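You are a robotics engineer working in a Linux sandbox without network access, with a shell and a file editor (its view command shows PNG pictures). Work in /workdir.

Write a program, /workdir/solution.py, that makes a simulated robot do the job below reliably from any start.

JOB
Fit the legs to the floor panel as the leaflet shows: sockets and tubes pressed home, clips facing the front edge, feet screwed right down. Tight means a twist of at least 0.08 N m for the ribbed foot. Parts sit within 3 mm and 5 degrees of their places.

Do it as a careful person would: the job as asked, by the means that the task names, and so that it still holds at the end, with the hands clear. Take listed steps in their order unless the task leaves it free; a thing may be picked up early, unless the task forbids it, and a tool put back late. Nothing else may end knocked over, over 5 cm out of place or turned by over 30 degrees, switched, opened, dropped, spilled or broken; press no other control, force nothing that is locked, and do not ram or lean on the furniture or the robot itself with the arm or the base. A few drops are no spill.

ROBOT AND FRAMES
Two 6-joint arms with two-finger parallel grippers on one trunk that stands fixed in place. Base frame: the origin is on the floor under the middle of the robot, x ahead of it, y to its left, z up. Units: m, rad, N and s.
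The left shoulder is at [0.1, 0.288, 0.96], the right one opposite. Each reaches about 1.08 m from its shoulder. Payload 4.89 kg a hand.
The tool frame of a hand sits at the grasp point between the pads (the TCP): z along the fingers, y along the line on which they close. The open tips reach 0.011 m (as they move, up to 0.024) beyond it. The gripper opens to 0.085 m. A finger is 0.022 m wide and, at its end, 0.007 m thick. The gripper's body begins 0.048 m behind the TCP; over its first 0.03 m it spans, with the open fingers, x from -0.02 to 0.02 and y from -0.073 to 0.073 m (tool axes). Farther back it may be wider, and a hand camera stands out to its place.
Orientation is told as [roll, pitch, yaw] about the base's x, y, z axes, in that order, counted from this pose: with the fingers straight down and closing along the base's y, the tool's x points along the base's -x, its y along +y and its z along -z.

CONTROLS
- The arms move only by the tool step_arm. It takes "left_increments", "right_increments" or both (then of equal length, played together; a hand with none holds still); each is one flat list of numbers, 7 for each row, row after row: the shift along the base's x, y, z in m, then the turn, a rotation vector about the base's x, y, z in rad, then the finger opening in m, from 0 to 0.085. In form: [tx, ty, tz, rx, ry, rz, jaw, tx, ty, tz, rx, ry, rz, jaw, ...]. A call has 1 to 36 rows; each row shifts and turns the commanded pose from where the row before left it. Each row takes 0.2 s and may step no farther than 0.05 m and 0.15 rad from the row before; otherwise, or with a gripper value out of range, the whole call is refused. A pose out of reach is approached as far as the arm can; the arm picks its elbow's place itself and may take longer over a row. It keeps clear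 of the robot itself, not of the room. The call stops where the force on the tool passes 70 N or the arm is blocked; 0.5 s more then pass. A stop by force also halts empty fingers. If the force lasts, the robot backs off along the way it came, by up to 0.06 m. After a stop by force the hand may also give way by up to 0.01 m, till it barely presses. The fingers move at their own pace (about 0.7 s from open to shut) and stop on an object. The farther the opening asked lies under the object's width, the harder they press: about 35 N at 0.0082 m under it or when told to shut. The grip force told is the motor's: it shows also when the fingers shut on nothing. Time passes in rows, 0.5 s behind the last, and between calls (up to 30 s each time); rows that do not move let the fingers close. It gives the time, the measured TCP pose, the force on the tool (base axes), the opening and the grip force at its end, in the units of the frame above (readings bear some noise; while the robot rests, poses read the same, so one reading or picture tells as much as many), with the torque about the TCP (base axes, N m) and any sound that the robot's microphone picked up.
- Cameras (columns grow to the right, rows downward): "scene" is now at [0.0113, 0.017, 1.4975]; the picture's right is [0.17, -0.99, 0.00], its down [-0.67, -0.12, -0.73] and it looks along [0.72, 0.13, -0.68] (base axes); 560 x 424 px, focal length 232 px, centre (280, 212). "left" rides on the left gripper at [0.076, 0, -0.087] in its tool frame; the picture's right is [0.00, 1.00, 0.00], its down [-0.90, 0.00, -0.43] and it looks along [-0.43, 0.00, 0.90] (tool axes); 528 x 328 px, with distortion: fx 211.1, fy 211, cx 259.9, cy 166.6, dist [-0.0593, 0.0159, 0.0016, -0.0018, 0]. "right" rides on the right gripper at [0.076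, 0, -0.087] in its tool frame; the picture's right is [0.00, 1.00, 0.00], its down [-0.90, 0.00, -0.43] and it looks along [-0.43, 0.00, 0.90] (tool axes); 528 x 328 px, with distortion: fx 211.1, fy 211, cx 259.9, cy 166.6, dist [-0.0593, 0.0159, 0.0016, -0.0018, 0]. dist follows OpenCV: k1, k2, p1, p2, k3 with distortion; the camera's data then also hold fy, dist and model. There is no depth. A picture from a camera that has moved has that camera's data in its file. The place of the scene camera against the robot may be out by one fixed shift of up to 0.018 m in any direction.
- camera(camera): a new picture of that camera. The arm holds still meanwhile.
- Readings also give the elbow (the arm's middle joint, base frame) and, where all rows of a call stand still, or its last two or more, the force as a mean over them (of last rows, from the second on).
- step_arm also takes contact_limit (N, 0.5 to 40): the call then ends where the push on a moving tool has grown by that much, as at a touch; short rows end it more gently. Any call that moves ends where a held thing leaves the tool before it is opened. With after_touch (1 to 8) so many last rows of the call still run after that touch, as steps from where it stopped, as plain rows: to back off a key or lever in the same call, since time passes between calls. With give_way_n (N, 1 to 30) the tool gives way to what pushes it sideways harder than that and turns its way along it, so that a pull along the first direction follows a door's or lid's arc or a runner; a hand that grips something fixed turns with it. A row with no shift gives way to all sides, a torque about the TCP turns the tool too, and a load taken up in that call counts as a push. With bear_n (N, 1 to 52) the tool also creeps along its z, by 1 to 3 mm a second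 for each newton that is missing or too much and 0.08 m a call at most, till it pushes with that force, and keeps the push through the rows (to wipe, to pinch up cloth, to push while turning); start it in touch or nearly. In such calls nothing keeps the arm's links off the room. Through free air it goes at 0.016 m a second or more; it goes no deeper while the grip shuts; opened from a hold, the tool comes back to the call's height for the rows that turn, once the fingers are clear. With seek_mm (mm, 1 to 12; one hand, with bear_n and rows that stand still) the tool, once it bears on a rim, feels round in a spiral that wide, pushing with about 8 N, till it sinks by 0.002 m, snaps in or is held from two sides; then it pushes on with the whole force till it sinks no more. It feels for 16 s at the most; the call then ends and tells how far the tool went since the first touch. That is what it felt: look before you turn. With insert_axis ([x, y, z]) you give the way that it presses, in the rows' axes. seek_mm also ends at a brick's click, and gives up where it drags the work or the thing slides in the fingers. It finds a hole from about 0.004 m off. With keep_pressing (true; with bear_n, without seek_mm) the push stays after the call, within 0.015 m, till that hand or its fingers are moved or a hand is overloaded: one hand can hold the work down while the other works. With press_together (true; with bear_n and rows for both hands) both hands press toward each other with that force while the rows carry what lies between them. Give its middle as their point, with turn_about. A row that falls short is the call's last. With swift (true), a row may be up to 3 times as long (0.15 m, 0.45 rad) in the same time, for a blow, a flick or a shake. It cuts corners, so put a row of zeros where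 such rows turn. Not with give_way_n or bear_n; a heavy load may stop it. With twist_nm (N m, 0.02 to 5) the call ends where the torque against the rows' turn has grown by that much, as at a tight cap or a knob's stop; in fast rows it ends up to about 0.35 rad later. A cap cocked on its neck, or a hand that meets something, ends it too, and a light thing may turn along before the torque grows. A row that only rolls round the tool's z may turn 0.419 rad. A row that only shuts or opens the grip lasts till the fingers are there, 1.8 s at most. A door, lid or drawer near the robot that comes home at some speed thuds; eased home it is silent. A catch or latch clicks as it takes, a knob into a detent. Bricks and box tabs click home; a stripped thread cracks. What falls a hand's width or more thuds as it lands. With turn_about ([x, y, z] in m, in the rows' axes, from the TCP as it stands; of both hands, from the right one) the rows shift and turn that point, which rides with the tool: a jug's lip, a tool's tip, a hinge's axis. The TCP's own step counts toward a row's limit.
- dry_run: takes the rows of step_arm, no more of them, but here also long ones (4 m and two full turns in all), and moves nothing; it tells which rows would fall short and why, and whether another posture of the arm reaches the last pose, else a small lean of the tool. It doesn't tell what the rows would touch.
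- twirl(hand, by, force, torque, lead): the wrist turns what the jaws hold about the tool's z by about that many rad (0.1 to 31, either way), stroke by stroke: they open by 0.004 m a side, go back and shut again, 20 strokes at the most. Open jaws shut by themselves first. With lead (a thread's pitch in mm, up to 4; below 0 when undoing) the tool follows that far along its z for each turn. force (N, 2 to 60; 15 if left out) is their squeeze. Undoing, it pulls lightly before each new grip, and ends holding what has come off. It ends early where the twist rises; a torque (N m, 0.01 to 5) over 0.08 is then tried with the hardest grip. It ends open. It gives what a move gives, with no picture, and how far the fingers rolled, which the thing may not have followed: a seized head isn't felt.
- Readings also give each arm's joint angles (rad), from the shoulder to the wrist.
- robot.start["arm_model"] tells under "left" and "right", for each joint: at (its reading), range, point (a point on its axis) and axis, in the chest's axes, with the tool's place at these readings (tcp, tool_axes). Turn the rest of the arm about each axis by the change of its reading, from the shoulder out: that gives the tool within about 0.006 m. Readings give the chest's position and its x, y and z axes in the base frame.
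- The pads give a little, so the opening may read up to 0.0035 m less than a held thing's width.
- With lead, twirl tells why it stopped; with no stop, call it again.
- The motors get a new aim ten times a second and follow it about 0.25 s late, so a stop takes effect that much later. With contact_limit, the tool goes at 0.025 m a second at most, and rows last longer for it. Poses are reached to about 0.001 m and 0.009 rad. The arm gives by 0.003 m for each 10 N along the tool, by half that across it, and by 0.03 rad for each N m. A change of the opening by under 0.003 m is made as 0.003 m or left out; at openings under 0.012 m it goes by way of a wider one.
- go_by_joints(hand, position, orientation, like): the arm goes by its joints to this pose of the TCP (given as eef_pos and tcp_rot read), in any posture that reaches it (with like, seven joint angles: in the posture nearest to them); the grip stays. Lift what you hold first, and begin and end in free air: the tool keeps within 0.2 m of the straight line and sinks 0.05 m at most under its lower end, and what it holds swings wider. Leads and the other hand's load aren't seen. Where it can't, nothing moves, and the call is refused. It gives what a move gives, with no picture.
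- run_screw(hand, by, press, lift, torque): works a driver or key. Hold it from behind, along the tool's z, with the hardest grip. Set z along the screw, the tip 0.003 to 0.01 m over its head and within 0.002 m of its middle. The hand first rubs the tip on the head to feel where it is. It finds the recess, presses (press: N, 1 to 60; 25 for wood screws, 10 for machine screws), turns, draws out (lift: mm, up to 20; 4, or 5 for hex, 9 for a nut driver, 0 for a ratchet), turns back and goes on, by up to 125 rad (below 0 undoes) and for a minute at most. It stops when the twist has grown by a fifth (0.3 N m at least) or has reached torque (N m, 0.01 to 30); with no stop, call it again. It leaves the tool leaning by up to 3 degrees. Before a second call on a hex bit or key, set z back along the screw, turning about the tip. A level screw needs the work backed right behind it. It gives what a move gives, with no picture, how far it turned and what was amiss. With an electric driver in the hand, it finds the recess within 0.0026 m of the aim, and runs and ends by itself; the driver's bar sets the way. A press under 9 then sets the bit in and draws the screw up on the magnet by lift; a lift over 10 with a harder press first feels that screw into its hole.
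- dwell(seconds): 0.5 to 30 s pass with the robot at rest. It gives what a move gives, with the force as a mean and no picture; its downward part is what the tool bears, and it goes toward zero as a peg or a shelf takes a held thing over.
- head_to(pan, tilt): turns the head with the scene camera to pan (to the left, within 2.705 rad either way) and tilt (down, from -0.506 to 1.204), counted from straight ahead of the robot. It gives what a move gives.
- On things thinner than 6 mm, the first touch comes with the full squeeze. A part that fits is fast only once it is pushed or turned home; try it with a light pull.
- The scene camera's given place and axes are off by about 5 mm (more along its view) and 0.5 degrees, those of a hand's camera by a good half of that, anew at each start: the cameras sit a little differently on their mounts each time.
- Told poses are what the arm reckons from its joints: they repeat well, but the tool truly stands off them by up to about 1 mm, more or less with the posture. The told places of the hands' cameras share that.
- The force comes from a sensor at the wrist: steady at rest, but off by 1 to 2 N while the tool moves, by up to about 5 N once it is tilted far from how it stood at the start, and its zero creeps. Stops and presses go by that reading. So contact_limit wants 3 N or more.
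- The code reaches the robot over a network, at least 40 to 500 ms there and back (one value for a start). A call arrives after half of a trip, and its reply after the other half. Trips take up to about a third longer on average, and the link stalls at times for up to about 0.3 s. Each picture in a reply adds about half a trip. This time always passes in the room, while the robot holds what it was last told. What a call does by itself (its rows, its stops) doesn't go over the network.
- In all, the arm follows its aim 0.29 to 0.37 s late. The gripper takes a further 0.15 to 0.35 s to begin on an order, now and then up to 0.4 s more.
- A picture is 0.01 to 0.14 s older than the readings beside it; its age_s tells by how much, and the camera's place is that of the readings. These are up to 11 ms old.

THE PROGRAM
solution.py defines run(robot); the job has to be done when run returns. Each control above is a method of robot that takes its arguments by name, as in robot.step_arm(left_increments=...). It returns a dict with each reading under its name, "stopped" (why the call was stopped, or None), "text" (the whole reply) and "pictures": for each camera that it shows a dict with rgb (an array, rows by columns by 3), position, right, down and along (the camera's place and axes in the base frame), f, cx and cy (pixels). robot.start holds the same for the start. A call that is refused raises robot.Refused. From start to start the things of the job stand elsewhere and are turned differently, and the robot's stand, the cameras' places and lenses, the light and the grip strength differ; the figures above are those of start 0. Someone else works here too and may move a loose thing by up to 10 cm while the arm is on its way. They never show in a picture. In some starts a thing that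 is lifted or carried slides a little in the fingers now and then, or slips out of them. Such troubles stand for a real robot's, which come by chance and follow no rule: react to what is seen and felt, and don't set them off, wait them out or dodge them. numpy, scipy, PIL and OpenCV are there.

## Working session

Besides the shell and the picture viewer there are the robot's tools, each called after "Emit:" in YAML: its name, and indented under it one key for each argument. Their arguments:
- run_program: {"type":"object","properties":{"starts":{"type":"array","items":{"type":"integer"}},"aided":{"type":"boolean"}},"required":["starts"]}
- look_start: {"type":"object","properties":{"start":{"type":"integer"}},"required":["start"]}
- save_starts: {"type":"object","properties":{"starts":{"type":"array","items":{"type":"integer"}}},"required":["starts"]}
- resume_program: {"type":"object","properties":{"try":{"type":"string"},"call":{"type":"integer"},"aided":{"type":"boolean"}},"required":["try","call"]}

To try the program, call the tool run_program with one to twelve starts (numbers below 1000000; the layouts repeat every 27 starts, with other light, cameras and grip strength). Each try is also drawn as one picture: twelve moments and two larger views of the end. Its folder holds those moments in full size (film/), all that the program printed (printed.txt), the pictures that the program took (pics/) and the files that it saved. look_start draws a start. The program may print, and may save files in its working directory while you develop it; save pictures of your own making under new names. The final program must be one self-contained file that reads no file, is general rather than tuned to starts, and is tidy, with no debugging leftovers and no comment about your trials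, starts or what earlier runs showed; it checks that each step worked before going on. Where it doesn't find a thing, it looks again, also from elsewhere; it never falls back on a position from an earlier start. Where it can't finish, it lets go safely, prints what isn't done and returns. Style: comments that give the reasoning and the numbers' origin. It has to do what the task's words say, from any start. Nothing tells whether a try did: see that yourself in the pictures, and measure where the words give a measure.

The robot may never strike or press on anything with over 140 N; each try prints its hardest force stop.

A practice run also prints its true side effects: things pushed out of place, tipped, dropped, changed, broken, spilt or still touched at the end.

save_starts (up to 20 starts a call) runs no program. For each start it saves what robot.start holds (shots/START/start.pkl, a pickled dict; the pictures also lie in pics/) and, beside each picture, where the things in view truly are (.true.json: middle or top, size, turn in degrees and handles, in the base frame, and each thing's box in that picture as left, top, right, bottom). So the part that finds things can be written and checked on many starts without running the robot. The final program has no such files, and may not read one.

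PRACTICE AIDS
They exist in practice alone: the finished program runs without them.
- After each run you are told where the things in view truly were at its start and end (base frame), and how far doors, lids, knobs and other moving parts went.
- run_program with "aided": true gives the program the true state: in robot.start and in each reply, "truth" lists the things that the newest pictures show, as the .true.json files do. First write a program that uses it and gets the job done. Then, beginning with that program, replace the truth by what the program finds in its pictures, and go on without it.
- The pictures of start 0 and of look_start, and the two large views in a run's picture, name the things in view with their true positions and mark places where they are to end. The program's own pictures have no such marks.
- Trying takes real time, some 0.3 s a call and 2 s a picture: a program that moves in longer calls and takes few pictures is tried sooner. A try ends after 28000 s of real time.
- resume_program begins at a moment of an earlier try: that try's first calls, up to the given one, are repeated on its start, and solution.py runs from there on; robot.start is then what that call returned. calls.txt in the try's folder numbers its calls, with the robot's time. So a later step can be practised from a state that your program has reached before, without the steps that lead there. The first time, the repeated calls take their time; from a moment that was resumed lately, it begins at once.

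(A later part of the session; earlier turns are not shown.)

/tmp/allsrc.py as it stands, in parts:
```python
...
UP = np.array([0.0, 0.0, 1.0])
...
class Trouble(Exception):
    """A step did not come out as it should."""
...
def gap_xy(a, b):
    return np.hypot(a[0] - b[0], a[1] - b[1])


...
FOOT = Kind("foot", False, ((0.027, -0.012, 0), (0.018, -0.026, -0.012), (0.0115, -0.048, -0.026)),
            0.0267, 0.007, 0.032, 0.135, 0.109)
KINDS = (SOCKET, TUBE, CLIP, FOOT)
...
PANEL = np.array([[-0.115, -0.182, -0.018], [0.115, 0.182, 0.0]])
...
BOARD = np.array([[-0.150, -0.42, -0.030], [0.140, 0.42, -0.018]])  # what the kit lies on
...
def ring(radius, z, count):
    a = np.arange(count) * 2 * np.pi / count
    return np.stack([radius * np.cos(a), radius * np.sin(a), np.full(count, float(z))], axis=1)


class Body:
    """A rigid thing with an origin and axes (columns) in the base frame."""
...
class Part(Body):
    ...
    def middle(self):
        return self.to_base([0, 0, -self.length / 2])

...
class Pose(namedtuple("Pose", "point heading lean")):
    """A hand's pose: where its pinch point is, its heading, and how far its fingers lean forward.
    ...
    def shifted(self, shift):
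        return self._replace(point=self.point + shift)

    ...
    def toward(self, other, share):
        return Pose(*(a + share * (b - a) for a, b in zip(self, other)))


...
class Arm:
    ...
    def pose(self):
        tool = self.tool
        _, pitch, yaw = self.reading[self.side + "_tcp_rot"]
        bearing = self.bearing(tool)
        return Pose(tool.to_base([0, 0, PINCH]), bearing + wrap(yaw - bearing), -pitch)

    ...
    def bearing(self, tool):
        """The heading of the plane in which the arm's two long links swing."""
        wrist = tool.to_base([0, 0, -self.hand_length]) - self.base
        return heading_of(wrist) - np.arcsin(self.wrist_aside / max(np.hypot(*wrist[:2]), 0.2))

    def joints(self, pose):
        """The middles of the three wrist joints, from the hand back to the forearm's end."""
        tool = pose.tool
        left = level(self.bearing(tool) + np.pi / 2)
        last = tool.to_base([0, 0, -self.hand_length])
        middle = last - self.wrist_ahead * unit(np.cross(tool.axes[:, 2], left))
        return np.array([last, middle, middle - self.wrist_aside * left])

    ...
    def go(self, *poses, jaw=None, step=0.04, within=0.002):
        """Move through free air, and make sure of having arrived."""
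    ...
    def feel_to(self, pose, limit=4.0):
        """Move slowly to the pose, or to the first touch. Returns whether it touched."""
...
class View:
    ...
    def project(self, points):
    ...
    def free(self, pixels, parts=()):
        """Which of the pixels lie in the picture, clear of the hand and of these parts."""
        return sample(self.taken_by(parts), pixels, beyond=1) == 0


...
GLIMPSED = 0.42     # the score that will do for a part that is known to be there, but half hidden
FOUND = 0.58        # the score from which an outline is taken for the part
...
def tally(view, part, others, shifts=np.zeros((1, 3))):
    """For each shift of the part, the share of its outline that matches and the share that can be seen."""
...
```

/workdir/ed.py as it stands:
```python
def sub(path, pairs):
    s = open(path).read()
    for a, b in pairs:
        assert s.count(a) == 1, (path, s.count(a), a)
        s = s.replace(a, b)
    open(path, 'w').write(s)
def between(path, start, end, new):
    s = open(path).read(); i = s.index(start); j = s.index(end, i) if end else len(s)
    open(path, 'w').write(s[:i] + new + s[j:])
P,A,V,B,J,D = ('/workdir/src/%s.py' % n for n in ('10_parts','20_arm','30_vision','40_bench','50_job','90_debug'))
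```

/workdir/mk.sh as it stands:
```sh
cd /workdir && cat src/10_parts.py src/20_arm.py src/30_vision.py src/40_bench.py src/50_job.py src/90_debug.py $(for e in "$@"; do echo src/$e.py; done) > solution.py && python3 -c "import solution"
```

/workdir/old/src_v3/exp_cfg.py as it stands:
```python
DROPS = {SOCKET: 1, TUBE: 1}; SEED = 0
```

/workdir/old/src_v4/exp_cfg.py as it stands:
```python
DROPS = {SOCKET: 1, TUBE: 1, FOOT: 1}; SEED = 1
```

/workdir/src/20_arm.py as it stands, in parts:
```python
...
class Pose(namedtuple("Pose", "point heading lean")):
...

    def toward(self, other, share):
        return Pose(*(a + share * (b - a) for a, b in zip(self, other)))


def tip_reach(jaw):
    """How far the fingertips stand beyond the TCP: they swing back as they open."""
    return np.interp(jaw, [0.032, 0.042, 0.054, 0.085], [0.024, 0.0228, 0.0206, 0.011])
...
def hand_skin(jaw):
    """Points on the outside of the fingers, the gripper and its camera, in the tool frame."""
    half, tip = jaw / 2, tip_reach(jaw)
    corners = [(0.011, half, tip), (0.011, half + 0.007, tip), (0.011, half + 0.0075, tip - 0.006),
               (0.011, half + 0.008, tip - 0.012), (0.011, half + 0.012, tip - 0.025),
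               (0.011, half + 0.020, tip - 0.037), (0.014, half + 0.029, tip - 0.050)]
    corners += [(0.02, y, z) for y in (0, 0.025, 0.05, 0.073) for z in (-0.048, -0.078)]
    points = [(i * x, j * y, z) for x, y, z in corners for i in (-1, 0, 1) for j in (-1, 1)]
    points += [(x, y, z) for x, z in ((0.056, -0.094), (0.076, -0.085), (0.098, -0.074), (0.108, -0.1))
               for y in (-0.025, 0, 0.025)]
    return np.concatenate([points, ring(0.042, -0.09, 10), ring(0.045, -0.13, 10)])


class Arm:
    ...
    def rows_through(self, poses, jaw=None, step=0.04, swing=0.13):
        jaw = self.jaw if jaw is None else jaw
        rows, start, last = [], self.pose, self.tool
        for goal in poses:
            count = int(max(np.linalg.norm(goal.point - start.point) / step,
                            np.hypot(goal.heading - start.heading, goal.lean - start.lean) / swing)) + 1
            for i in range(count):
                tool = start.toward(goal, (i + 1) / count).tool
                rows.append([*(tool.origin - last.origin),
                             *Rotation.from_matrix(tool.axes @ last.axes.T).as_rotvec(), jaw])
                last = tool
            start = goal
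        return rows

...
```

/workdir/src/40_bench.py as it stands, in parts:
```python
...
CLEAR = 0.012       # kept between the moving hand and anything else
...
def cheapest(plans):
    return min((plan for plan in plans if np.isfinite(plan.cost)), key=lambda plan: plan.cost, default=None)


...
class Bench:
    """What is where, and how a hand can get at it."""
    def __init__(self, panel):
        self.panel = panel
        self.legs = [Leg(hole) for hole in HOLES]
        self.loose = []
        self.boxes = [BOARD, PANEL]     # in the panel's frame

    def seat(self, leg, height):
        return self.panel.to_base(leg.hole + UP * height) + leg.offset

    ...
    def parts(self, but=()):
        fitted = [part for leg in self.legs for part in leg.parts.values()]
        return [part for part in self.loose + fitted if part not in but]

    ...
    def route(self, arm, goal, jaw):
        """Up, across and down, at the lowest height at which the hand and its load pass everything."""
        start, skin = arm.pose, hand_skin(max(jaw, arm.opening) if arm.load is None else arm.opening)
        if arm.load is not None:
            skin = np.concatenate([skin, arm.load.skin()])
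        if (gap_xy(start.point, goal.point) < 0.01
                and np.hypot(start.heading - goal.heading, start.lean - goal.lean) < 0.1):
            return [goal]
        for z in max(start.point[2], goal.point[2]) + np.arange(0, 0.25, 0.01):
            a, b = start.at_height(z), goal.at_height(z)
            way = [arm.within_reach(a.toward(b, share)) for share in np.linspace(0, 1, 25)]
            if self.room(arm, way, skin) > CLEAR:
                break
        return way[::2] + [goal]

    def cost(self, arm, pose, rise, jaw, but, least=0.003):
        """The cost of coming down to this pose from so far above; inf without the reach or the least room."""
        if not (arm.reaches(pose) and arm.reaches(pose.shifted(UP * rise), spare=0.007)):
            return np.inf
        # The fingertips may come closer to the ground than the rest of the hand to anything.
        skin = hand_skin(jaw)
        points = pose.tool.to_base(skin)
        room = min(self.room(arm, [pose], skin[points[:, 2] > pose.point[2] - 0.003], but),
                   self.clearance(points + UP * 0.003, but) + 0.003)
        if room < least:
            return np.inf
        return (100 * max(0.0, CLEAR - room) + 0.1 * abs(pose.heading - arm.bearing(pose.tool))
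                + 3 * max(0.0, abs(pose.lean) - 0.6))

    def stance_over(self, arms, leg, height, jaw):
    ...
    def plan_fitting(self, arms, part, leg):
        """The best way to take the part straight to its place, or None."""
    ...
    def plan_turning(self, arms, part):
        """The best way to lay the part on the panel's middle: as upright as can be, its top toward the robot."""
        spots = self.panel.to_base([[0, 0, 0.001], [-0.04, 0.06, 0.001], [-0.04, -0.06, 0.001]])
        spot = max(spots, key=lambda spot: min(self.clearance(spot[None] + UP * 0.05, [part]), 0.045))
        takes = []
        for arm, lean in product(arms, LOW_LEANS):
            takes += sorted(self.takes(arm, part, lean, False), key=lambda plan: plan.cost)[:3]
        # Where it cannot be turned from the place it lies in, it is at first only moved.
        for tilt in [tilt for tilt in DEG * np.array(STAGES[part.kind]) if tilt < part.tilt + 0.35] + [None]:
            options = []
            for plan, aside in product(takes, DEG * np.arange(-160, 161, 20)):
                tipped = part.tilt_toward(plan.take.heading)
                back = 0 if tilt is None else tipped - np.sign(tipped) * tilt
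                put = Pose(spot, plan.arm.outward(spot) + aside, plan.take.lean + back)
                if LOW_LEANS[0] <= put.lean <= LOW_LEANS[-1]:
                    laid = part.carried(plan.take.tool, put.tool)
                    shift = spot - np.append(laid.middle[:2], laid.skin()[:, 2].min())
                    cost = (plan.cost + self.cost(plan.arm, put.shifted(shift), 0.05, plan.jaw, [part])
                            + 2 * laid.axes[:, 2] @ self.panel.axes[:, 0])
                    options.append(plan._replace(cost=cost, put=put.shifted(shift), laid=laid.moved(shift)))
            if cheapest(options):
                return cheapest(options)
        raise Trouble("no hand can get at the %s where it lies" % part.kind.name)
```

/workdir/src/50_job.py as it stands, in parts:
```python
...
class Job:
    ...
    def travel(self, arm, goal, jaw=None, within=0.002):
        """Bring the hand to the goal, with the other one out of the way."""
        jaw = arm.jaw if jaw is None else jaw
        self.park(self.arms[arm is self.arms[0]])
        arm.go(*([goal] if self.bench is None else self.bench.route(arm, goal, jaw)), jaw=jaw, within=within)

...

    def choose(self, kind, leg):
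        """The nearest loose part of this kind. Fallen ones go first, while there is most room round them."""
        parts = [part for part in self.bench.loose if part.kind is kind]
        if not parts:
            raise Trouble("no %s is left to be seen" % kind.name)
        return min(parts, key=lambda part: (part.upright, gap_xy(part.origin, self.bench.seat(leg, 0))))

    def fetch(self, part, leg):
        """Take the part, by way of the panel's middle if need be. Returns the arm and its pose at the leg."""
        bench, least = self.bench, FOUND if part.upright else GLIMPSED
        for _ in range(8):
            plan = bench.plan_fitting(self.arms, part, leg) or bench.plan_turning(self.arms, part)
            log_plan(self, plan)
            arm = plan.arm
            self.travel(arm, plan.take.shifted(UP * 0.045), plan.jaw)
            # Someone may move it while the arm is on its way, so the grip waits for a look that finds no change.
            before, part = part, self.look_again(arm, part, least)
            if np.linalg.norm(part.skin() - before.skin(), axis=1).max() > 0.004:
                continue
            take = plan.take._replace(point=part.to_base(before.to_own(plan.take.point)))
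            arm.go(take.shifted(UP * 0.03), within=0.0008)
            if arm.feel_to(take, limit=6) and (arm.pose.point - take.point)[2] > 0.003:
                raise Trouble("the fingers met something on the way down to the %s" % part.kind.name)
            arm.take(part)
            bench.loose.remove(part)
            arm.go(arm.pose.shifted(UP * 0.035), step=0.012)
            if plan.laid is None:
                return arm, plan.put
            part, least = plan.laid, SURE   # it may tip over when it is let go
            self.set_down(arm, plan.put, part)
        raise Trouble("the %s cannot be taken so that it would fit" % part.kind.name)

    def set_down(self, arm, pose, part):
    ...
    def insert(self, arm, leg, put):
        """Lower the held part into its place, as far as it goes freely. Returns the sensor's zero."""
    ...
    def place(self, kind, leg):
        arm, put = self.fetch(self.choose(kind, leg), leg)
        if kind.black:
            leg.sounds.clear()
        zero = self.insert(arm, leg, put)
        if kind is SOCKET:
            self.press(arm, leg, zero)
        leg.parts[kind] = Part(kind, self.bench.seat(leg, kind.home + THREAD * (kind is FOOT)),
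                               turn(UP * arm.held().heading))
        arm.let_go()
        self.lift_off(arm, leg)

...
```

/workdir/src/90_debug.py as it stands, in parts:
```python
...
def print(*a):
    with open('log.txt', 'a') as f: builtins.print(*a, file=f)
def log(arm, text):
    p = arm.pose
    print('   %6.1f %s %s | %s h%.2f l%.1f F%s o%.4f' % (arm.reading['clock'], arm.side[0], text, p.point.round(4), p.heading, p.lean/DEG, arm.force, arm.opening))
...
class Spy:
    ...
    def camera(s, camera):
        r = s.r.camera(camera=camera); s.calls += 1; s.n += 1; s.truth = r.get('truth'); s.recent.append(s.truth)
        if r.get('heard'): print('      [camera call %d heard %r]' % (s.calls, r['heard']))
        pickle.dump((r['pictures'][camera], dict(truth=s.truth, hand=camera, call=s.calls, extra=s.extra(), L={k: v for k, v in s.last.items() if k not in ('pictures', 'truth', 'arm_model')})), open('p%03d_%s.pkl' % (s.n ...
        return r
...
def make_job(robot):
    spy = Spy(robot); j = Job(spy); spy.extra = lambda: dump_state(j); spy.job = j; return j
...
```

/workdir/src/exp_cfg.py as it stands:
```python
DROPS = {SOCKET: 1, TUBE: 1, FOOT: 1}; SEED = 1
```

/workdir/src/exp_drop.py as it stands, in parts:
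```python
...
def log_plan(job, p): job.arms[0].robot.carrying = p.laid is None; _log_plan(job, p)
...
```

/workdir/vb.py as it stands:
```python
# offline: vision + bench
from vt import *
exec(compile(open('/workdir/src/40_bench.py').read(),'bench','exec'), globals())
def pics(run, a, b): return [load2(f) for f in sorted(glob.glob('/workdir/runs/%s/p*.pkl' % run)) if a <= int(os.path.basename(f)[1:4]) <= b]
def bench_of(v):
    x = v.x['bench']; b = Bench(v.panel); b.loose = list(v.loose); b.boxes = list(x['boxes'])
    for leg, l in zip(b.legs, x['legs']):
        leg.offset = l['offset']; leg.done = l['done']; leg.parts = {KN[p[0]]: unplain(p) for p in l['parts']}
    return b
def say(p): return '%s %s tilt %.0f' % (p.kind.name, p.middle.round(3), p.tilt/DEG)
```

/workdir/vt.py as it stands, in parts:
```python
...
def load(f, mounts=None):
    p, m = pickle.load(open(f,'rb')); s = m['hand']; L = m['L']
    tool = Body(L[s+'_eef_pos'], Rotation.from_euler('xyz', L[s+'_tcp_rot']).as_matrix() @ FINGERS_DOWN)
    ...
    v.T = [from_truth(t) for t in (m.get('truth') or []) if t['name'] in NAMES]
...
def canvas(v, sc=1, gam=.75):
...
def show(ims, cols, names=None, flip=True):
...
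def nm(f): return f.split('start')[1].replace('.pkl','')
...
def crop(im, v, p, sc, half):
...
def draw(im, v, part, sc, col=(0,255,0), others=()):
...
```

```bash
cd /workdir && cat > src/exp_resume.py <<'EOF'

# test rig: take up the state that was saved beside a picture
def restore(j, f):
    x = pickle.load(open(f, 'rb'))[1]['extra']; KN = {k.name: k for k in KINDS}
    un = lambda p: None if p is None else Part(KN[p[0]], p[1], p[2])
    b = j.bench = Bench(Body(*x['bench']['panel'])); b.loose = [un(p) for p in x['bench']['loose']]; b.boxes = x['bench']['boxes']
    for leg, l in zip(b.legs, x['bench']['legs']):
        leg.offset = l['offset']; leg.done = l['done']; leg.parts = {KN[p[0]]: un(p) for p in l['parts']}; leg.sounds = l['sounds']
    for a in j.arms:
        s = x['arms'][a.side]; a.mount, a.tint, a.jaw, a.jaw_middle, a.load = s['mount'], s['tint'], s['jaw'], s['middle'], un(s['load'])
        if a.load is not None: a.width = a.opening
EOF
cat > src/exp_a.py <<'EOF'
def run(robot):
    j = make_job(robot); restore(j, '/workdir/runs/046_start17/p060_tube_near.pkl'); arm = j.arms[0]
    print(arm.hand_length, arm.wrist_ahead, arm.wrist_aside)
    take = arm.pose.shifted(-UP * 0.045)
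    arm.go(take.shifted(UP * 0.03), within=0.0008); log(arm, 'over')
    t = arm.feel_to(take, limit=6); log(arm, 'touch %s %s %s' % (t, arm.pose.point - take.point, arm.reading['left_moment']))
    print(arm.joints(arm.pose), arm.reading['left_elbow'])
    robot.head_to(pan=0.1, tilt=0.75)
    cv2.imwrite('scene.png', robot.camera(camera='scene')['pictures']['scene']['rgb'][..., ::-1])
    cv2.imwrite('hand.png', robot.camera(camera='left')['pictures']['left']['rgb'][..., ::-1])
EOF
sh mk.sh exp_resume exp_a; python3 -c "
import pickle; print(pickle.load(open('runs/046_start17/p060_tube_near.pkl','rb'))[1]['call'])"; grep -n camera runs/046_start17/calls.txt | sed -n 60p
```

```text
261
261:261 780.7 s camera
```

Emit:
resume_program:
  try: "046_start17"
  call: 261
  aided: true

```text
start 17: the program ran to its end; ended at 789 s after 7 calls; force stops 0; side effects: legs socket3 is still touched; picture: runs/048_start17/film.png
truly, at the start (base frame, m): plinth clip middle [0.898, 0.593, 0.766], turned -78.0 degrees; plinth clip middle [0.914, -0.177, 0.766], turned -158.0 degrees; leg socket middle [0.727, 0.482, 0.771], turned -90.0 degrees; leg tube middle [0.915, 0.46, 0.804], turned -90.0 degrees; ribbed foot middle [0.82, 0.482, 0.778], turned -90.0 degrees; leg socket middle [0.727, 0.577, 0.771], turned -90.0 degrees; leg tube middle [0.915, 0.525, 0.804], turned -90.0 degrees; ribbed foot middle [0.82, 0.577, 0.778], turned -90.0 degrees; leg socket middle [0.727, -0.042, 0.771], turned -90.0 degrees; leg tube middle [0.915, -0.02, 0.804], turned -90.0 degrees; ribbed foot middle [0.82, -0.042, 0.778], turned -90.0 degrees; leg socket middle [0.727, -0.137, 0.771], turned -90.0 degrees; leg tube middle [0.915, -0.085, 0.804], turned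 -90.0 degrees; ribbed foot middle [0.82, -0.137, 0.778], turned -90.0 degrees
truly, at the end (base frame, m): plinth clip middle [0.898, 0.593, 0.766], turned -78.0 degrees; plinth clip middle [0.914, -0.177, 0.766], turned -158.0 degrees; leg socket middle [0.889, 0.355, 0.778], turned -99.0 degrees; leg tube middle [0.915, 0.46, 0.804], turned -90.0 degrees; ribbed foot middle [0.82, 0.482, 0.778], turned -90.0 degrees; leg socket middle [0.749, 0.355, 0.778], turned -103.0 degrees; leg tube middle [0.915, 0.525, 0.804], turned -90.0 degrees; ribbed foot middle [0.82, 0.577, 0.778], turned -90.0 degrees; leg socket middle [0.89, 0.085, 0.778], turned -82.0 degrees; leg tube middle [0.821, 0.219, 0.786], turned -25.0 degrees; ribbed foot middle [0.82, -0.042, 0.778], turned -90.0 degrees; leg socket middle [0.75, 0.085, 0.778], turned -85.0 degrees; leg tube middle [0.915, -0.085, 0.804], turned -90.0 degrees; ribbed foot middle [0.82, -0.137, 0.778], turned -90.0 degrees; unit floor panel middle [0.82, 0.22, 0.761], turned -90.0 degrees; leg kit board middle [0.815, 0.22, 0.758], turned -90.0 degrees
```

```bash
cd /workdir && cat runs/048_start17/log.txt; python3 -c "
import cv2
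a=cv2.imread('runs/048_start17/scene.png'); a=cv2.resize(a[120:300,150:420],None,fx=4,fy=4,interpolation=cv2.INTER_CUBIC); cv2.imwrite('/tmp/m.png',a)"
```

```text
0.2420402498644166 0.09998602842197102 -0.13402054
    782.0 l over | [0.8052 0.1903 0.8175] h-2.01 l-60.1 F[ 2.2 -1.9  1.3] o0.0522
    787.2 l touch True [-0.0002366  -0.00032972  0.00632741] [-0.15, 0.29, 0.31] | [0.8049 0.1897 0.7934] h-2.00 l-59.6 F[ 2.4 -1.3  2.9] o0.0522
[[ 0.71313322 -0.00922711  0.9220257 ]
 [ 0.62146597  0.0305062   0.91807793]
 [ 0.67476577  0.1534722   0.91807793]] [0.3971, 0.266, 1.1688]
```

View /tmp/m.png

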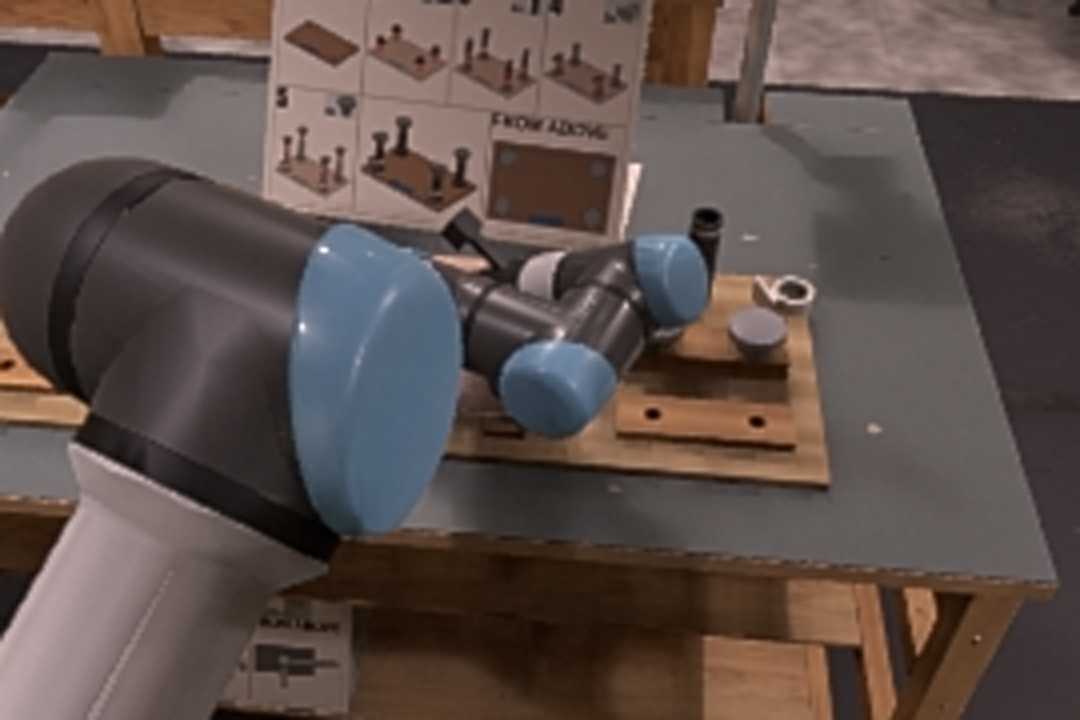

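```bash
cd /workdir && ./py - <<'EOF'
from ed import *
sub(A,[("""    return np.concatenate([points, ring(0.042, -0.09, 10), ring(0.045, -0.13, 10)])
""","""    return np.concatenate([points] + [ring(0.05, z, 12) for z in (-0.078, -0.105, -0.135)])
"""),
("""    def toward(self, other, share):
        return Pose(*(a + share * (b - a) for a, b in zip(self, other)))
""","""    def toward(self, other, share):
        return Pose(*(a + share * (b - a) for a, b in zip(self, other)))

    def swing_to(self, other):
        return np.hypot(other.heading - self.heading, other.lean - self.lean)
"""),
("""            count = int(max(np.linalg.norm(goal.point - start.point) / step,
                            np.hypot(goal.heading - start.heading, goal.lean - start.lean) / swing)) + 1
""","""            count = int(max(np.linalg.norm(goal.point - start.point) / step, start.swing_to(goal) / swing)) + 1
""")])
sub(B,[("""        if (gap_xy(start.point, goal.point) < 0.01
                and np.hypot(start.heading - goal.heading, start.lean - goal.lean) < 0.1):
""","""        if gap_xy(start.point, goal.point) < 0.01 and start.swing_to(goal) < 0.1:
"""),
("""        self.boxes = [BOARD, PANEL]     # in the panel's frame
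""","""        self.boxes = [BOARD, PANEL]     # in the panel's frame
        self.balked = []    # poses on the way to which a hand has met something that was not seen
"""),
("""        return (100 * max(0.0, CLEAR - room) + 0.1 * abs(pose.heading - arm.bearing(pose.tool))
                + 3 * max(0.0, abs(pose.lean) - 0.6))
""","""        balks = sum(gap_xy(pose.point, other.point) < 0.015 and pose.swing_to(other) < 0.2 for other in self.balked)
        return (100 * max(0.0, CLEAR - room) + 0.1 * abs(pose.heading - arm.bearing(pose.tool))
                + 3 * max(0.0, abs(pose.lean) - 0.6) + 2 * balks)
"""),
("""        \"\"\"The best way to lay the part on the panel's middle: as upright as can be, its top toward the robot.\"\"\"
""","""        \"\"\"The best way to lay the part on the panel's middle, as upright as can be and top to the front, or None.\"\"\"
"""),
("""                return cheapest(options)
        raise Trouble("no hand can get at the %s where it lies" % part.kind.name)
""","""                return cheapest(options)
        return None

    def plan(self, arms, parts, leg):
        \"\"\"The first of these parts that a hand can get at, and the plan for it.\"\"\"
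        for part in parts:
            plan = self.plan_fitting(arms, part, leg) or self.plan_turning(arms, part)
            if plan:
                return part, plan
        raise Trouble("no hand can get at the %s where it lies" % parts[0].kind.name)
""")])
sub(J,[("""    def choose(self, kind, leg):
        \"\"\"The nearest loose part of this kind. Fallen ones go first, while there is most room round them.\"\"\"
""","""    def choices(self, kind, leg):
        \"\"\"The loose parts of this kind, nearest first. Fallen ones lead, while there is most room round them.\"\"\"
"""),
("""        return min(parts, key=lambda part: (part.upright, gap_xy(part.origin, self.bench.seat(leg, 0))))

    def fetch(self, part, leg):
        \"\"\"Take the part, by way of the panel's middle if need be. Returns the arm and its pose at the leg.\"\"\"
        bench, least = self.bench, FOUND if part.upright else GLIMPSED
        for _ in range(8):
            plan = bench.plan_fitting(self.arms, part, leg) or bench.plan_turning(self.arms, part)
            log_plan(self, plan)
            arm = plan.arm
            self.travel(arm, plan.take.shifted(UP * 0.045), plan.jaw)
""","""        return sorted(parts, key=lambda part: (part.upright, gap_xy(part.origin, self.bench.seat(leg, 0))))

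    def fetch(self, kind, leg):
        \"\"\"Take a part, by way of the panel's middle if need be. Returns the arm and its pose at the leg.\"\"\"
        bench = self.bench
        part, plan = bench.plan(self.arms, self.choices(kind, leg), leg)
        least = FOUND if part.upright else GLIMPSED
        for count in range(8):
            if count:
                part, plan = bench.plan(self.arms, [part], leg)
            log_plan(self, plan)
            arm = plan.arm
            self.travel(arm, plan.take.shifted(UP * 0.045), plan.jaw)
"""),
("""                raise Trouble("the fingers met something on the way down to the %s" % part.kind.name)
""","""                bench.balked.append(take)
                raise Trouble("the hand met something on the way down to the %s" % kind.name)
"""),
("""        raise Trouble("the %s cannot be taken so that it would fit" % part.kind.name)
""","""        raise Trouble("the %s cannot be taken so that it would fit" % kind.name)
"""),
("self.fetch(self.choose(kind, leg), leg)","self.fetch(kind, leg)")])
EOF
echo "DROPS = {FOOT: 1, CLIP: 1}; SEED = 2" > src/exp_cfg.py; sh mk.sh exp_drop exp_cfg
```

```text
(no output)
```

Emit:
run_program:
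  starts: [1,9,14]
  aided: true

```text
start 1: the program ran to its end; ended at 1793 s after 631 calls; force stops 0; side effects: none; picture: runs/049_start1/film.png
truly, at the start (base frame, m): plinth clip middle [0.913, 0.548, 0.766], turned -90.0 degrees; plinth clip middle [0.913, -0.208, 0.766], turned -90.0 degrees; leg socket middle [0.727, 0.432, 0.771], turned -90.0 degrees; leg tube middle [0.915, 0.41, 0.804], turned -90.0 degrees; ribbed foot middle [0.82, 0.432, 0.778], turned -90.0 degrees; leg socket middle [0.727, 0.527, 0.771], turned -90.0 degrees; leg tube middle [0.915, 0.475, 0.804], turned -90.0 degrees; ribbed foot middle [0.82, 0.527, 0.778], turned -90.0 degrees; leg socket middle [0.727, -0.092, 0.771], turned -90.0 degrees; leg tube middle [0.915, -0.07, 0.804], turned -90.0 degrees; ribbed foot middle [0.82, -0.092, 0.778], turned -90.0 degrees; leg socket middle [0.727, -0.187, 0.771], turned -90.0 degrees; leg tube middle [0.915, -0.135, 0.804], turned -90.0 degrees; ribbed foot middle [0.82, -0.187, 0.778], turned -90.0 degrees
truly, at the end (base frame, m): plinth clip middle [0.743, 0.305, 0.81], turned -91.0 degrees; plinth clip middle [0.743, 0.035, 0.81], turned -92.0 degrees; leg socket middle [0.89, 0.305, 0.778], turned -99.0 degrees; leg tube middle [0.89, 0.305, 0.827], turned -128.0 degrees; ribbed foot middle [0.75, 0.305, 0.897], turned -75.0 degrees; leg socket middle [0.75, 0.305, 0.778], turned -107.0 degrees; leg tube middle [0.75, 0.305, 0.827], turned -104.0 degrees; leg socket middle [0.89, 0.035, 0.778], turned -77.0 degrees; leg tube middle [0.89, 0.035, 0.827], turned -124.0 degrees; ribbed foot middle [0.89, 0.035, 0.897], turned 132.0 degrees; leg socket middle [0.75, 0.035, 0.778], turned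 -76.0 degrees; leg tube middle [0.75, 0.035, 0.827], turned -75.0 degrees; ribbed foot middle [0.75, 0.035, 0.897], turned -78.0 degrees; unit floor panel middle [0.82, 0.17, 0.761], turned -90.0 degrees; leg kit board middle [0.815, 0.17, 0.758], turned -90.0 degrees; leg leaflet middle [1.127, 0.133, 0.873], turned -92.0 degrees
truly, parts that move: laser bracket slides from 0 (shut) to 160 (open) mm: -0 at the start, -0 to -0 on the way, -0 at the end

start 9: the program ran to its end; ended at 2350 s after 761 calls; force stops 1, the hardest at 70 N; side effects: none; picture: runs/049_start9/film.png
truly, at the start (base frame, m): plinth clip middle [0.913, 0.598, 0.766], turned -90.0 degrees; plinth clip middle [0.913, -0.158, 0.766], turned -90.0 degrees; leg socket middle [0.727, 0.482, 0.771], turned -90.0 degrees; leg tube middle [0.915, 0.46, 0.804], turned -90.0 degrees; ribbed foot middle [0.82, 0.482, 0.778], turned -90.0 degrees; leg socket middle [0.727, 0.577, 0.771], turned -90.0 degrees; leg tube middle [0.915, 0.525, 0.804], turned -90.0 degrees; ribbed foot middle [0.82, 0.577, 0.778], turned -90.0 degrees; leg socket middle [0.727, -0.042, 0.771], turned -90.0 degrees; leg tube middle [0.915, -0.02, 0.804], turned -90.0 degrees; ribbed foot middle [0.82, -0.042, 0.778], turned -90.0 degrees; leg socket middle [0.727, -0.137, 0.771], turned -90.0 degrees; leg tube middle [0.915, -0.085, 0.804], turned -90.0 degrees; ribbed foot middle [0.82, -0.137, 0.778], turned -90.0 degrees
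truly, at the end (base frame, m): plinth clip middle [0.744, 0.355, 0.81], turned -89.0 degrees; plinth clip middle [0.744, 0.085, 0.81], turned -91.0 degrees; leg socket middle [0.89, 0.355, 0.778], turned -100.0 degrees; leg tube middle [0.89, 0.355, 0.827], turned -117.0 degrees; ribbed foot middle [0.89, 0.355, 0.897], turned -78.0 degrees; leg socket middle [0.75, 0.355, 0.778], turned -108.0 degrees; leg tube middle [0.75, 0.355, 0.827], turned -102.0 degrees; ribbed foot middle [0.75, 0.085, 0.897], turned -128.0 degrees; leg socket middle [0.89, 0.085, 0.778], turned -78.0 degrees; leg tube middle [0.89, 0.085, 0.827], turned -75.0 degrees; ribbed foot middle [0.89, 0.085, 0.897], turned -10.0 degrees; leg socket middle [0.75, 0.085, 0.778], turned -78.0 degrees; leg tube middle [0.75, 0.085, 0.827], turned -75.0 degrees; ribbed foot middle [0.22, -0.072, 0.07], turned -57.0 degrees; unit floor panel middle [0.82, 0.22, 0.761], turned -90.0 degrees; leg kit board middle [0.815, 0.22, 0.758], turned -90.0 degrees

start 14: the program ran to its end; ended at 1081 s after 419 calls; force stops 0; side effects: none; picture: runs/049_start14/film.png
truly, at the start (base frame, m): plinth clip middle [0.93, 0.57, 0.766], turned 10.0 degrees; plinth clip middle [0.923, -0.231, 0.766], turned -130.0 degrees; leg socket middle [0.727, 0.432, 0.771], turned -90.0 degrees; leg tube middle [0.915, 0.41, 0.804], turned -90.0 degrees; ribbed foot middle [0.82, 0.432, 0.778], turned -90.0 degrees; leg socket middle [0.727, 0.527, 0.771], turned -90.0 degrees; leg tube middle [0.915, 0.475, 0.804], turned -90.0 degrees; ribbed foot middle [0.82, 0.527, 0.778], turned -90.0 degrees; leg socket middle [0.727, -0.092, 0.771], turned -90.0 degrees; leg tube middle [0.915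, -0.07, 0.804], turned -90.0 degrees; ribbed foot middle [0.82, -0.092, 0.778], turned -90.0 degrees; leg socket middle [0.727, -0.187, 0.771], turned -90.0 degrees; leg tube middle [0.915, -0.135, 0.804], turned -90.0 degrees; ribbed foot middle [0.82, -0.187, 0.778], turned -90.0 degrees; unit floor panel middle [0.82, 0.17, 0.761], turned -90.0 degrees; leg kit board middle [0.815, 0.17, 0.758], turned -90.0 degrees
truly, at the end (base frame, m): plinth clip middle [0.743, 0.035, 0.81], turned -89.0 degrees; plinth clip middle [0.921, -0.102, 0.761], turned -87.0 degrees; leg socket middle [0.89, 0.305, 0.778], turned -101.0 degrees; leg tube middle [0.89, 0.305, 0.827], turned -128.0 degrees; ribbed foot middle [0.82, 0.432, 0.778], turned -90.0 degrees; leg socket middle [0.75, 0.305, 0.778], turned 135.0 degrees; leg tube middle [0.75, 0.305, 0.827], turned -103.0 degrees; ribbed foot middle [0.82, 0.527, 0.778], turned -90.0 degrees; leg socket middle [0.889, 0.035, 0.778], turned -78.0 degrees; leg tube middle [0.89, 0.035, 0.827], turned -116.0 degrees; ribbed foot middle [0.82, -0.092, 0.778], turned -90.0 degrees; leg socket middle [0.749, 0.035, 0.778], turned -79.0 degrees; leg tube middle [0.749, 0.035, 0.827], turned -75.0 degrees; ribbed foot middle [0.82, -0.187, 0.778], turned -90.0 degrees; unit floor panel middle [0.82, 0.17, 0.761], turned -90.0 degrees; leg kit board middle [0.815, 0.17, 0.758], turned -90.0 degrees
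truly, parts that move: laser bracket slides from 0 (shut) to 160 (open) mm: -0 at the start, -0 to -0 on the way, -0 at the end
```

```bash
cd /workdir && python3 dg.py 049; grep -n "STOP" runs/049_start9/log.txt | grep -v "held thing"
```

```text
== 049_start1
 {p038 0.98}
clip drop: {p045 0.97}
clip drop: {p055 0.99}
foot drop: {p066 0.69} t178/180 e0 r20>20=178 set-1.6 l-55>35=91 set0.5 l0>-24=67 p069 near [0.2 0.36 1. ] NONE {p075 0.69} t66/66 e1 l-40>26
foot drop: {p084 0.66} t74/0 e262 l-40>-47=67 l-35>-42=67 p086 near [0.22 0.37 1. ] NONE {p092 MISSING 0.56} {p098 MISSING 0.52}
foot drop: {p107 0.9  0.99} l15>14 p110 near [0.11 0.15 1. ] NONE {p116 0.72} t145/144 e1 l-25>30=90 set-1.0 l-60>30 p118 near [0.23 0.49 1. ] NONE {p124 MISSING 0.54} {p130 0.61} t66/66 e1 l-66>0
foot drop: {p137 0.68} t66/66 e1 l-45>22 <ENOUGH>
== 049_start14
 {p028 0.83} t178/0 e11 l-35>35=108 set-0.4 l35>-47=26 p030 near [0.05 0.25 1. ] NONE {p036 MISSING 0.5} {p042 0.62} t26/26 e1 l26>0
clip drop: {p059 0.93} t169/169 e14 <no hand can get at the clip where it lies> {p069 } t169/169 e14 <no hand can get at the clip where it lies> {p075 } t169/169 e14 <no hand can get at the clip where it lies> {p081 } t169/169 e14 <no hand can get at the clip where it lies> {p087 } t169/169 e14 <no hand can get at the clip where it lies> <ENOUGH>
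== 049_start9

clip drop: {p038 0.77} t101/90 e7 l25>26=100 set-1.8 l35>-65=0 p040 near [0.49 0.49 1. ] NONE {p046 0.79} t90/90 e2 l25>-65=0 set0.9
clip drop: {p057 0.73} t92/90 e6 l30>-62=0 set0.3
foot drop: {p068 0.89 0.65} t65/66 e1 l-30>-28=67 set2.8 r-45>22 p070 near [0.59 0.59 1. ] NONE {p076 0.78} t66/66 e1 r-44>22 l1>0
foot drop: {p085 0.71} t64/66 e2 l-25>-22=67 <the hand met something on the way down to the foot> {p092 0.7} t63/66 e2 l0>4=67 <the hand met something on the way down to the foot> {p099 0.7} t64/66 e2 l-25>-28=67 <the hand met something on the way down to the foot> {p106 0.7} t64/66 e2 l0>-3=67 set4.8 l-53>14
foot drop: {p116 0.66} t89/0 e171 l-15>-37=67 <the left arm was stopped: stopped in row 31 (left hand): the force on > {p122 0.64} t114/0 e202 l10>34=90 p123 near [0.21 0.39 1. ] NONE {p129 0.59} t88/0 e194 l-60>-58=90 p130 near [0.15 0.4 0.54] NONE {p136 0.58} t126/0 e150 <no hand can get at the foot where it lies> {p144 0.59} t126/0 e155 <no hand can get at the foot where it lies> {p150 MISSING 0.52} {p156 MISSING 0.52} <no foot is left to be seen> {p162 MISSING 0.56} {p168 MISSING 0.51} <no foot is left to be seen> {p174 MISSING 0.55} {p180 MISSING 0.51} <no foot is left to be seen> <ENOUGH>
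233:      [call 585 1620.4 STOP stopped in row 31 (left hand): the force on the tool passed its limit at 70 N (the readings are from after the stop); the commanded pose is now the measured one]
```

```bash
cd /workdir && for s in 1 9; do sed -n '/^foot/,$p' runs/049_start$s/log.txt | grep -E "INJECT|STOCK|loose|true|PLAN|near|heard|STOP" | cut -c1-150; echo; done
```

```text
      p060 near [0.81 0.81 1.  ] foot [ 0.8192 -0.0918  0.8012] err [-0.8  0.2 -0.8] tilt 0.0/0
INJECTED drop [0.8169, -0.0631, 0.9973] None
      [call 347 822.5 STOP the held thing left the tool]
   STOCK p066 missing [] [0.69] cpu 627
      loose foot [ 0.878 -0.093  0.776] err [-0.   0.1 -0.1] tilt 178.4/180
      true ribbed foot [0.878, -0.093, 0.776] tilt 180 yaw -90.0
   PLAN right cost 1.0 jaw 0.074 take [ 0.878 -0.093  0.765] h2 l20 put [0.82  0.171 0.784] h38 l20 laid 178 cpu 629
      p067 near [0.59 0.59 1.  ] foot [ 0.8779 -0.0925  0.752 ] err [-0.8  0.5 -0. ] tilt 178.4/180
   PLAN left cost 1.4 jaw 0.074 take [0.82  0.171 0.787] h-88 l-55 put [0.813 0.164 0.797] h-138 l35 laid 91 cpu 631
      p068 near [0.9  0.91 1.  ] foot [0.8198 0.1709 0.7713] err [-1.7 -0.5  1.2] tilt 178.4/180
   PLAN left cost -0.9 jaw 0.074 take [0.807 0.159 0.797] h43 l0 put [0.804 0.17  0.797] h2 l-24 laid 67 cpu 632
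      p069 near [0.2  0.36 1.  ] NONE
   STOCK p075 missing [] [0.69] cpu 677
      loose foot [0.83 0.18 0.79] err [-0.2  1.  -0.5] tilt 65.9/66
      true ribbed foot [0.83, 0.179, 0.79] tilt 66 yaw -17.0
   PLAN left cost 3.1 jaw 0.074 take [0.818 0.17  0.796] h-139 l-40 put [0.889 0.035 0.916] h-15 l26  cpu 677
      p076 near [0.72 0.72 1.  ] foot [0.8135 0.1655 0.7993] err [-0.3  1.2 -0.5] tilt 65.9/66
      p078 near [0.86 0.86 1.  ] foot [0.8187 0.432  0.8014] err [-1.3 -0.  -0.6] tilt 0.0/0
INJECTED drop [0.8872, 0.3061, 0.9966] None
      [call 426 1070.0 STOP the held thing left the tool]
   STOCK p084 missing [] [0.66] cpu 717
      loose foot [1.005 0.23  0.764] err [ 115.3  194.6 -132.7] tilt 74.5/0
      true ribbed foot [0.763, 0.509, 0.787] tilt 126 yaw -112.0
   PLAN left cost 1.6 jaw 0.074 take [1.009 0.214 0.769] h105 l-40 put [0.812 0.156 0.797] h62 l-47 laid 67 cpu 717
      p085 near [0.19 0.48 0.86] foot [1.041  0.2083 0.7707] err [ 139.   193.1 -132.7] tilt 74.5/0
   PLAN left cost 0.7 jaw 0.074 take [1.037 0.214 0.769] h121 l-35 put [0.808 0.16  0.797] h42 l-42 laid 67 cpu 718
      p086 near [0.22 0.37 1.  ] NONE
   STOCK p092 missing ['foot'] [0.56] cpu 755
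      true ribbed foot [0.763, 0.509, 0.787] tilt 126 yaw -112.0
   STOCK p098 missing ['foot'] [0.52] cpu 839
      true ribbed foot [0.763, 0.509, 0.787] tilt 126 yaw -112.0
      p099 near [0.87 0.87 1.  ] foot [0.8203 0.5276 0.8016] err [-1.7  0.6 -0.4] tilt 0.0/0
      p101 near [0.91 0.91 1.  ] foot [ 0.8198 -0.1868  0.8012] err [-0.2  0.2 -0.8] tilt 0.0/0
INJECTED drop [0.8144, -0.1674, 0.9968] None
      [call 501 1333.7 STOP the held thing left the tool]
   STOCK p107 missing [] [0.9  0.99] cpu 915
      true ribbed foot [0.769, 0.512, 0.786] tilt 144 yaw -118.0
      p108 near [0.96 0.96 0.54] foot [ 0.8199 -0.1862  0.8014] err [-0.  -0.  -0.6] tilt 1.9/0
   PLAN left cost 2.0 jaw 0.074 take [ 0.82  -0.186  0.794] h-29 l15 put [0.749 0.305 0.916] h1 l14  cpu 916
      p110 near [0.11 0.15 1.  ] NONE
   STOCK p116 missing [] [0.72] cpu 966
      loose foot [0.768 0.512 0.787] err [-0.6  0.2  0.9] tilt 145.3/144
      true ribbed foot [0.769, 0.512, 0.786] tilt 144 yaw -118.0
   PLAN left cost 0.2 jaw 0.074 take [0.778 0.512 0.773] h1 l-25 put [0.804 0.164 0.797] h-158 l30 laid 90 cpu 966
      p117 near [0.72 0.72 1.  ] foot [0.7821 0.5127 0.7671] err [-0.6  0.4  0.8] tilt 145.3/144
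   PLAN left cost 4.5 jaw 0.074 take [0.804 0.164 0.797] h-158 l-60 put [0.749 0.305 0.916] h1 l30  cpu 967
      p118 near [0.23 0.49 1.  ] NONE
   STOCK p124 missing ['foot'] [0.54] cpu 1015
      true ribbed foot [0.834, 0.175, 0.79] tilt 66 yaw 126.0
   STOCK p130 missing [] [0.61] cpu 1099
      loose foot [0.834 0.176 0.789] err [ 0.1  0.7 -0.7] tilt 65.8/66
      true ribbed foot [0.834, 0.175, 0.79] tilt 66 yaw 126.0
   PLAN left cost 2.7 jaw 0.074 take [0.82  0.17  0.796] h-159 l-66 put [0.749 0.305 0.916] h1 l0  cpu 1099
      p131 near [0.64 0.64 1.  ] foot [0.8139 0.1679 0.7992] err [ 0.3  0.6 -0.7] tilt 65.8/66
INJECTED drop [0.8056, 0.1753, 0.9906] None
      [call 601 1695.7 STOP the held thing left the tool]
   STOCK p137 missing [] [0.68] cpu 1149
      loose foot [0.882 0.187 0.789] err [-0.6  0.4 -0.6] tilt 66.5/66
      true ribbed foot [0.883, 0.187, 0.79] tilt 66 yaw 125.0
   PLAN left cost 3.1 jaw 0.074 take [0.869 0.18  0.796] h-152 l-45 put [0.749 0.305 0.916] h1 l22  cpu 1149
      p138 near [0.65 0.65 1.  ] foot [0.863  0.1773 0.799 ] err [-0.5  0.6 -0.6] tilt 66.5/66

      p062 near [0.82 0.82 1.  ] foot [ 0.8193 -0.0409  0.8014] err [-0.7  1.1 -0.6] tilt 0.0/0
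INJECTED drop [0.876, 0.0655, 0.9967] thud
      [call 375 892.8 STOP the held thing left the tool]
   STOCK p068 missing [] [0.89 0.65] cpu 736
      loose foot [0.883 0.011 0.772] err [-0.3  0.8 -0.1] tilt 65.1/66
      true ribbed foot [0.883, 0.01, 0.772] tilt 66 yaw -56.0
   PLAN left cost 0.4 jaw 0.074 take [0.898 0.014 0.779] h-169 l-30 put [0.804 0.22  0.797] h5 l-28 laid 67 cpu 736
      p069 near [0.77 0.76 1.  ] foot [0.9027 0.0143 0.7819] err [-1.8  0.4 -0.2] tilt 65.1/66
   PLAN right cost 3.3 jaw 0.074 take [0.804 0.22  0.797] h185 l-45 put [0.889 0.086 0.916] h21 l22  cpu 737
      p070 near [0.59 0.59 1.  ] NONE
   STOCK p076 missing [] [0.78] cpu 778
      loose foot [0.819 0.225 0.789] err [-0.3  1.3 -0.6] tilt 66.0/66
      true ribbed foot [0.819, 0.224, 0.79] tilt 66 yaw 128.0
   PLAN right cost 3.3 jaw 0.074 take [0.803 0.225 0.796] h182 l-44 put [0.889 0.086 0.916] h21 l22  cpu 778
      p077 near [0.53 0.53 1.  ] foot [0.7971 0.2241 0.7992] err [ 0.   1.  -0.6] tilt 66.0/66
   PLAN left cost 0.8 jaw 0.074 take [0.817 0.485 0.795] h15 l1 put [0.89  0.356 0.916] h6 l0  cpu 779
      p079 near [0.86 0.86 1.  ] foot [0.817  0.4845 0.8016] err [-0.6  0.7 -0.4] tilt 0.9/0
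INJECTED drop [0.8837, 0.3659, 0.9977] thud
      [call 448 1137.6 STOP the held thing left the tool]
   STOCK p085 missing [] [0.71] cpu 822
      loose foot [0.873 0.515 0.771] err [-1.1  1.8 -0.6] tilt 63.7/66
      true ribbed foot [0.874, 0.513, 0.772] tilt 66 yaw -172.0
   PLAN left cost 0.2 jaw 0.074 take [0.874 0.5   0.779] h94 l-25 put [0.804 0.22  0.798] h5 l-22 laid 67 cpu 824
      p086 near [0.8 0.8 1. ] foot [0.8745 0.4934 0.7819] err [-1.3  1.8 -0.7] tilt 63.7/66
   STOCK p092 missing [] [0.7] cpu 865
      loose foot [0.873 0.515 0.771] err [-1.3  1.6 -1.1] tilt 63.2/66
      true ribbed foot [0.874, 0.513, 0.772] tilt 66 yaw -172.0
   PLAN left cost 0.6 jaw 0.062 take [0.874 0.5   0.779] h94 l0 put [0.804 0.22  0.797] h5 l4 laid 67 cpu 866
      p093 near [0.76 0.76 1.  ] foot [0.8747 0.4932 0.7817] err [-1.4  1.5 -1.1] tilt 63.2/66
   STOCK p099 missing [] [0.7] cpu 908
      loose foot [0.873 0.515 0.771] err [-1.2  1.5 -0.6] tilt 63.9/66
      true ribbed foot [0.874, 0.513, 0.772] tilt 66 yaw -172.0
   PLAN left cost 0.7 jaw 0.074 take [0.874 0.499 0.779] h-86 l-25 put [0.805 0.214 0.798] h-155 l-28 laid 67 cpu 910
      p100 near [0.75 0.75 1.  ] foot [0.8747 0.4929 0.7819] err [-1.3  1.3 -0.7] tilt 63.9/66
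   STOCK p106 missing [] [0.7] cpu 952
      loose foot [0.873 0.515 0.771] err [-1.1  1.9 -0.7] tilt 64.1/66
      true ribbed foot [0.874, 0.513, 0.772] tilt 66 yaw -172.0
   PLAN left cost 1.0 jaw 0.062 take [0.874 0.5   0.779] h-86 l0 put [0.805 0.214 0.798] h-155 l-3 laid 67 cpu 953
      p107 near [0.54 0.54 1.  ] foot [0.8739 0.4922 0.7818] err [-1.4  0.8 -0.7] tilt 64.1/66
   PLAN left cost 3.0 jaw 0.074 take [0.805 0.214 0.798] h-155 l-53 put [0.89  0.356 0.916] h6 l14  cpu 954
      p108 near [0.76 0.76 1.  ] foot [0.8019 0.2094 0.8004] err [-0.5  1.5  1. ] tilt 67.0/66
      p110 near [0.93 0.93 1.  ] foot [ 0.8196 -0.1359  0.8014] err [-0.4  1.1 -0.6] tilt 0.0/0
INJECTED drop [0.7507, 0.0843, 0.9975] thud, thud
      [call 567 1538.4 STOP the held thing left the tool]
   STOCK p116 missing [] [0.66] cpu 999
      loose foot [0.989 0.402 0.766] err [  98.9   47.2 -130.9] tilt 89.0/0
      true ribbed foot [0.22, -0.072, 0.07] tilt 180 yaw -57.0
   PLAN left cost 0.0 jaw 0.074 take [0.995 0.386 0.766] h112 l-15 put [0.808 0.21  0.797] h45 l-37 laid 67 cpu 999
      [call 585 1620.4 STOP stopped in row 31 (left hand): the force on the tool passed its limit at 70 N (the readings are from after the stop); the 
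   STOCK p122 missing [] [0.64] cpu 1040
      loose foot [0.996 0.478 0.765] err [175.9 -99.4 -13.2] tilt 114.3/0
      true ribbed foot [0.22, -0.072, 0.07] tilt 180 yaw -57.0
   PLAN left cost -0.6 jaw 0.074 take [1.011 0.482 0.758] h18 l10 put [0.804 0.214 0.797] h-155 l34 laid 90 cpu 1041
      p123 near [0.21 0.39 1.  ] NONE
   STOCK p129 missing [] [0.59] cpu 1081
      loose foot [1.    0.267 0.763] err [ 110.   -88.  -133.7] tilt 87.5/0
      true ribbed foot [0.22, -0.072, 0.07] tilt 180 yaw -57.0
   PLAN left cost 4.9 jaw 0.074 take [1.005 0.251 0.764] h107 l-60 put [0.821 0.238 0.798] h-95 l-58 laid 90 cpu 1082
      p130 near [0.15 0.4  0.54] NONE
   STOCK p136 missing [] [0.58] cpu 1119
      loose foot [0.973 0.35  0.773] err [  83.1   -4.7 -124.2] tilt 125.7/0
      true ribbed foot [0.22, -0.072, 0.07] tilt 180 yaw -57.0
      p137 near [0.89 0.89 1.  ] foot [0.8189 0.578  0.8018] err [-1.1  1.  -0.2] tilt 0.0/0
   STOCK p144 missing [] [0.59] cpu 1162
      loose foot [0.977 0.356 0.768] err [  86.8    0.7 -128.6] tilt 126.1/0
      true ribbed foot [0.22, -0.072, 0.07] tilt 180 yaw -57.0
   STOCK p150 missing ['foot'] [0.52] cpu 1209
      true ribbed foot [0.22, -0.072, 0.07] tilt 180 yaw -57.0
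   STOCK p156 missing ['foot'] [0.52] cpu 1302
      true ribbed foot [0.22, -0.072, 0.07] tilt 180 yaw -57.0
   STOCK p162 missing ['foot'] [0.56] cpu 1342
      true ribbed foot [0.22, -0.072, 0.07] tilt 180 yaw -57.0
   STOCK p168 missing ['foot'] [0.51] cpu 1422
      true ribbed foot [0.22, -0.072, 0.07] tilt 180 yaw -57.0
   STOCK p174 missing ['foot'] [0.55] cpu 1462
      true ribbed foot [0.22, -0.072, 0.07] tilt 180 yaw -57.0
   STOCK p180 missing ['foot'] [0.51] cpu 1548
      true ribbed foot [0.22, -0.072, 0.07] tilt 180 yaw -57.0
```

```bash
cd /workdir && cat > /tmp/h1.py <<'EOF'
import sys; sys.path.insert(0,'/workdir')
from vb import *
ims=[];names=[]
for run,a,b,st in (('049_start1',79,84,85),('049_start9',111,116,117),('049_start1',119,124,131)):
    vs=pics(run,a,b); nxt=pics(run,st,st)[0]
    p=[q for q in nxt.loose if q.kind is FOOT and not q.upright][0]
    for v in vs:
        if v.free(v.project(p.middle[None]))[0]:
            im=canvas(v,4); draw(im,v,p,4); ims.append(crop(im,v,p.middle,4,38)); names.append('%s %.2f %.2f'%(nm(v.f)[:7],*[x[0] for x in tally(v,p,[])]))
show(ims,4,names)
EOF
./py /tmp/h1.py
```

```text
(no output)
```

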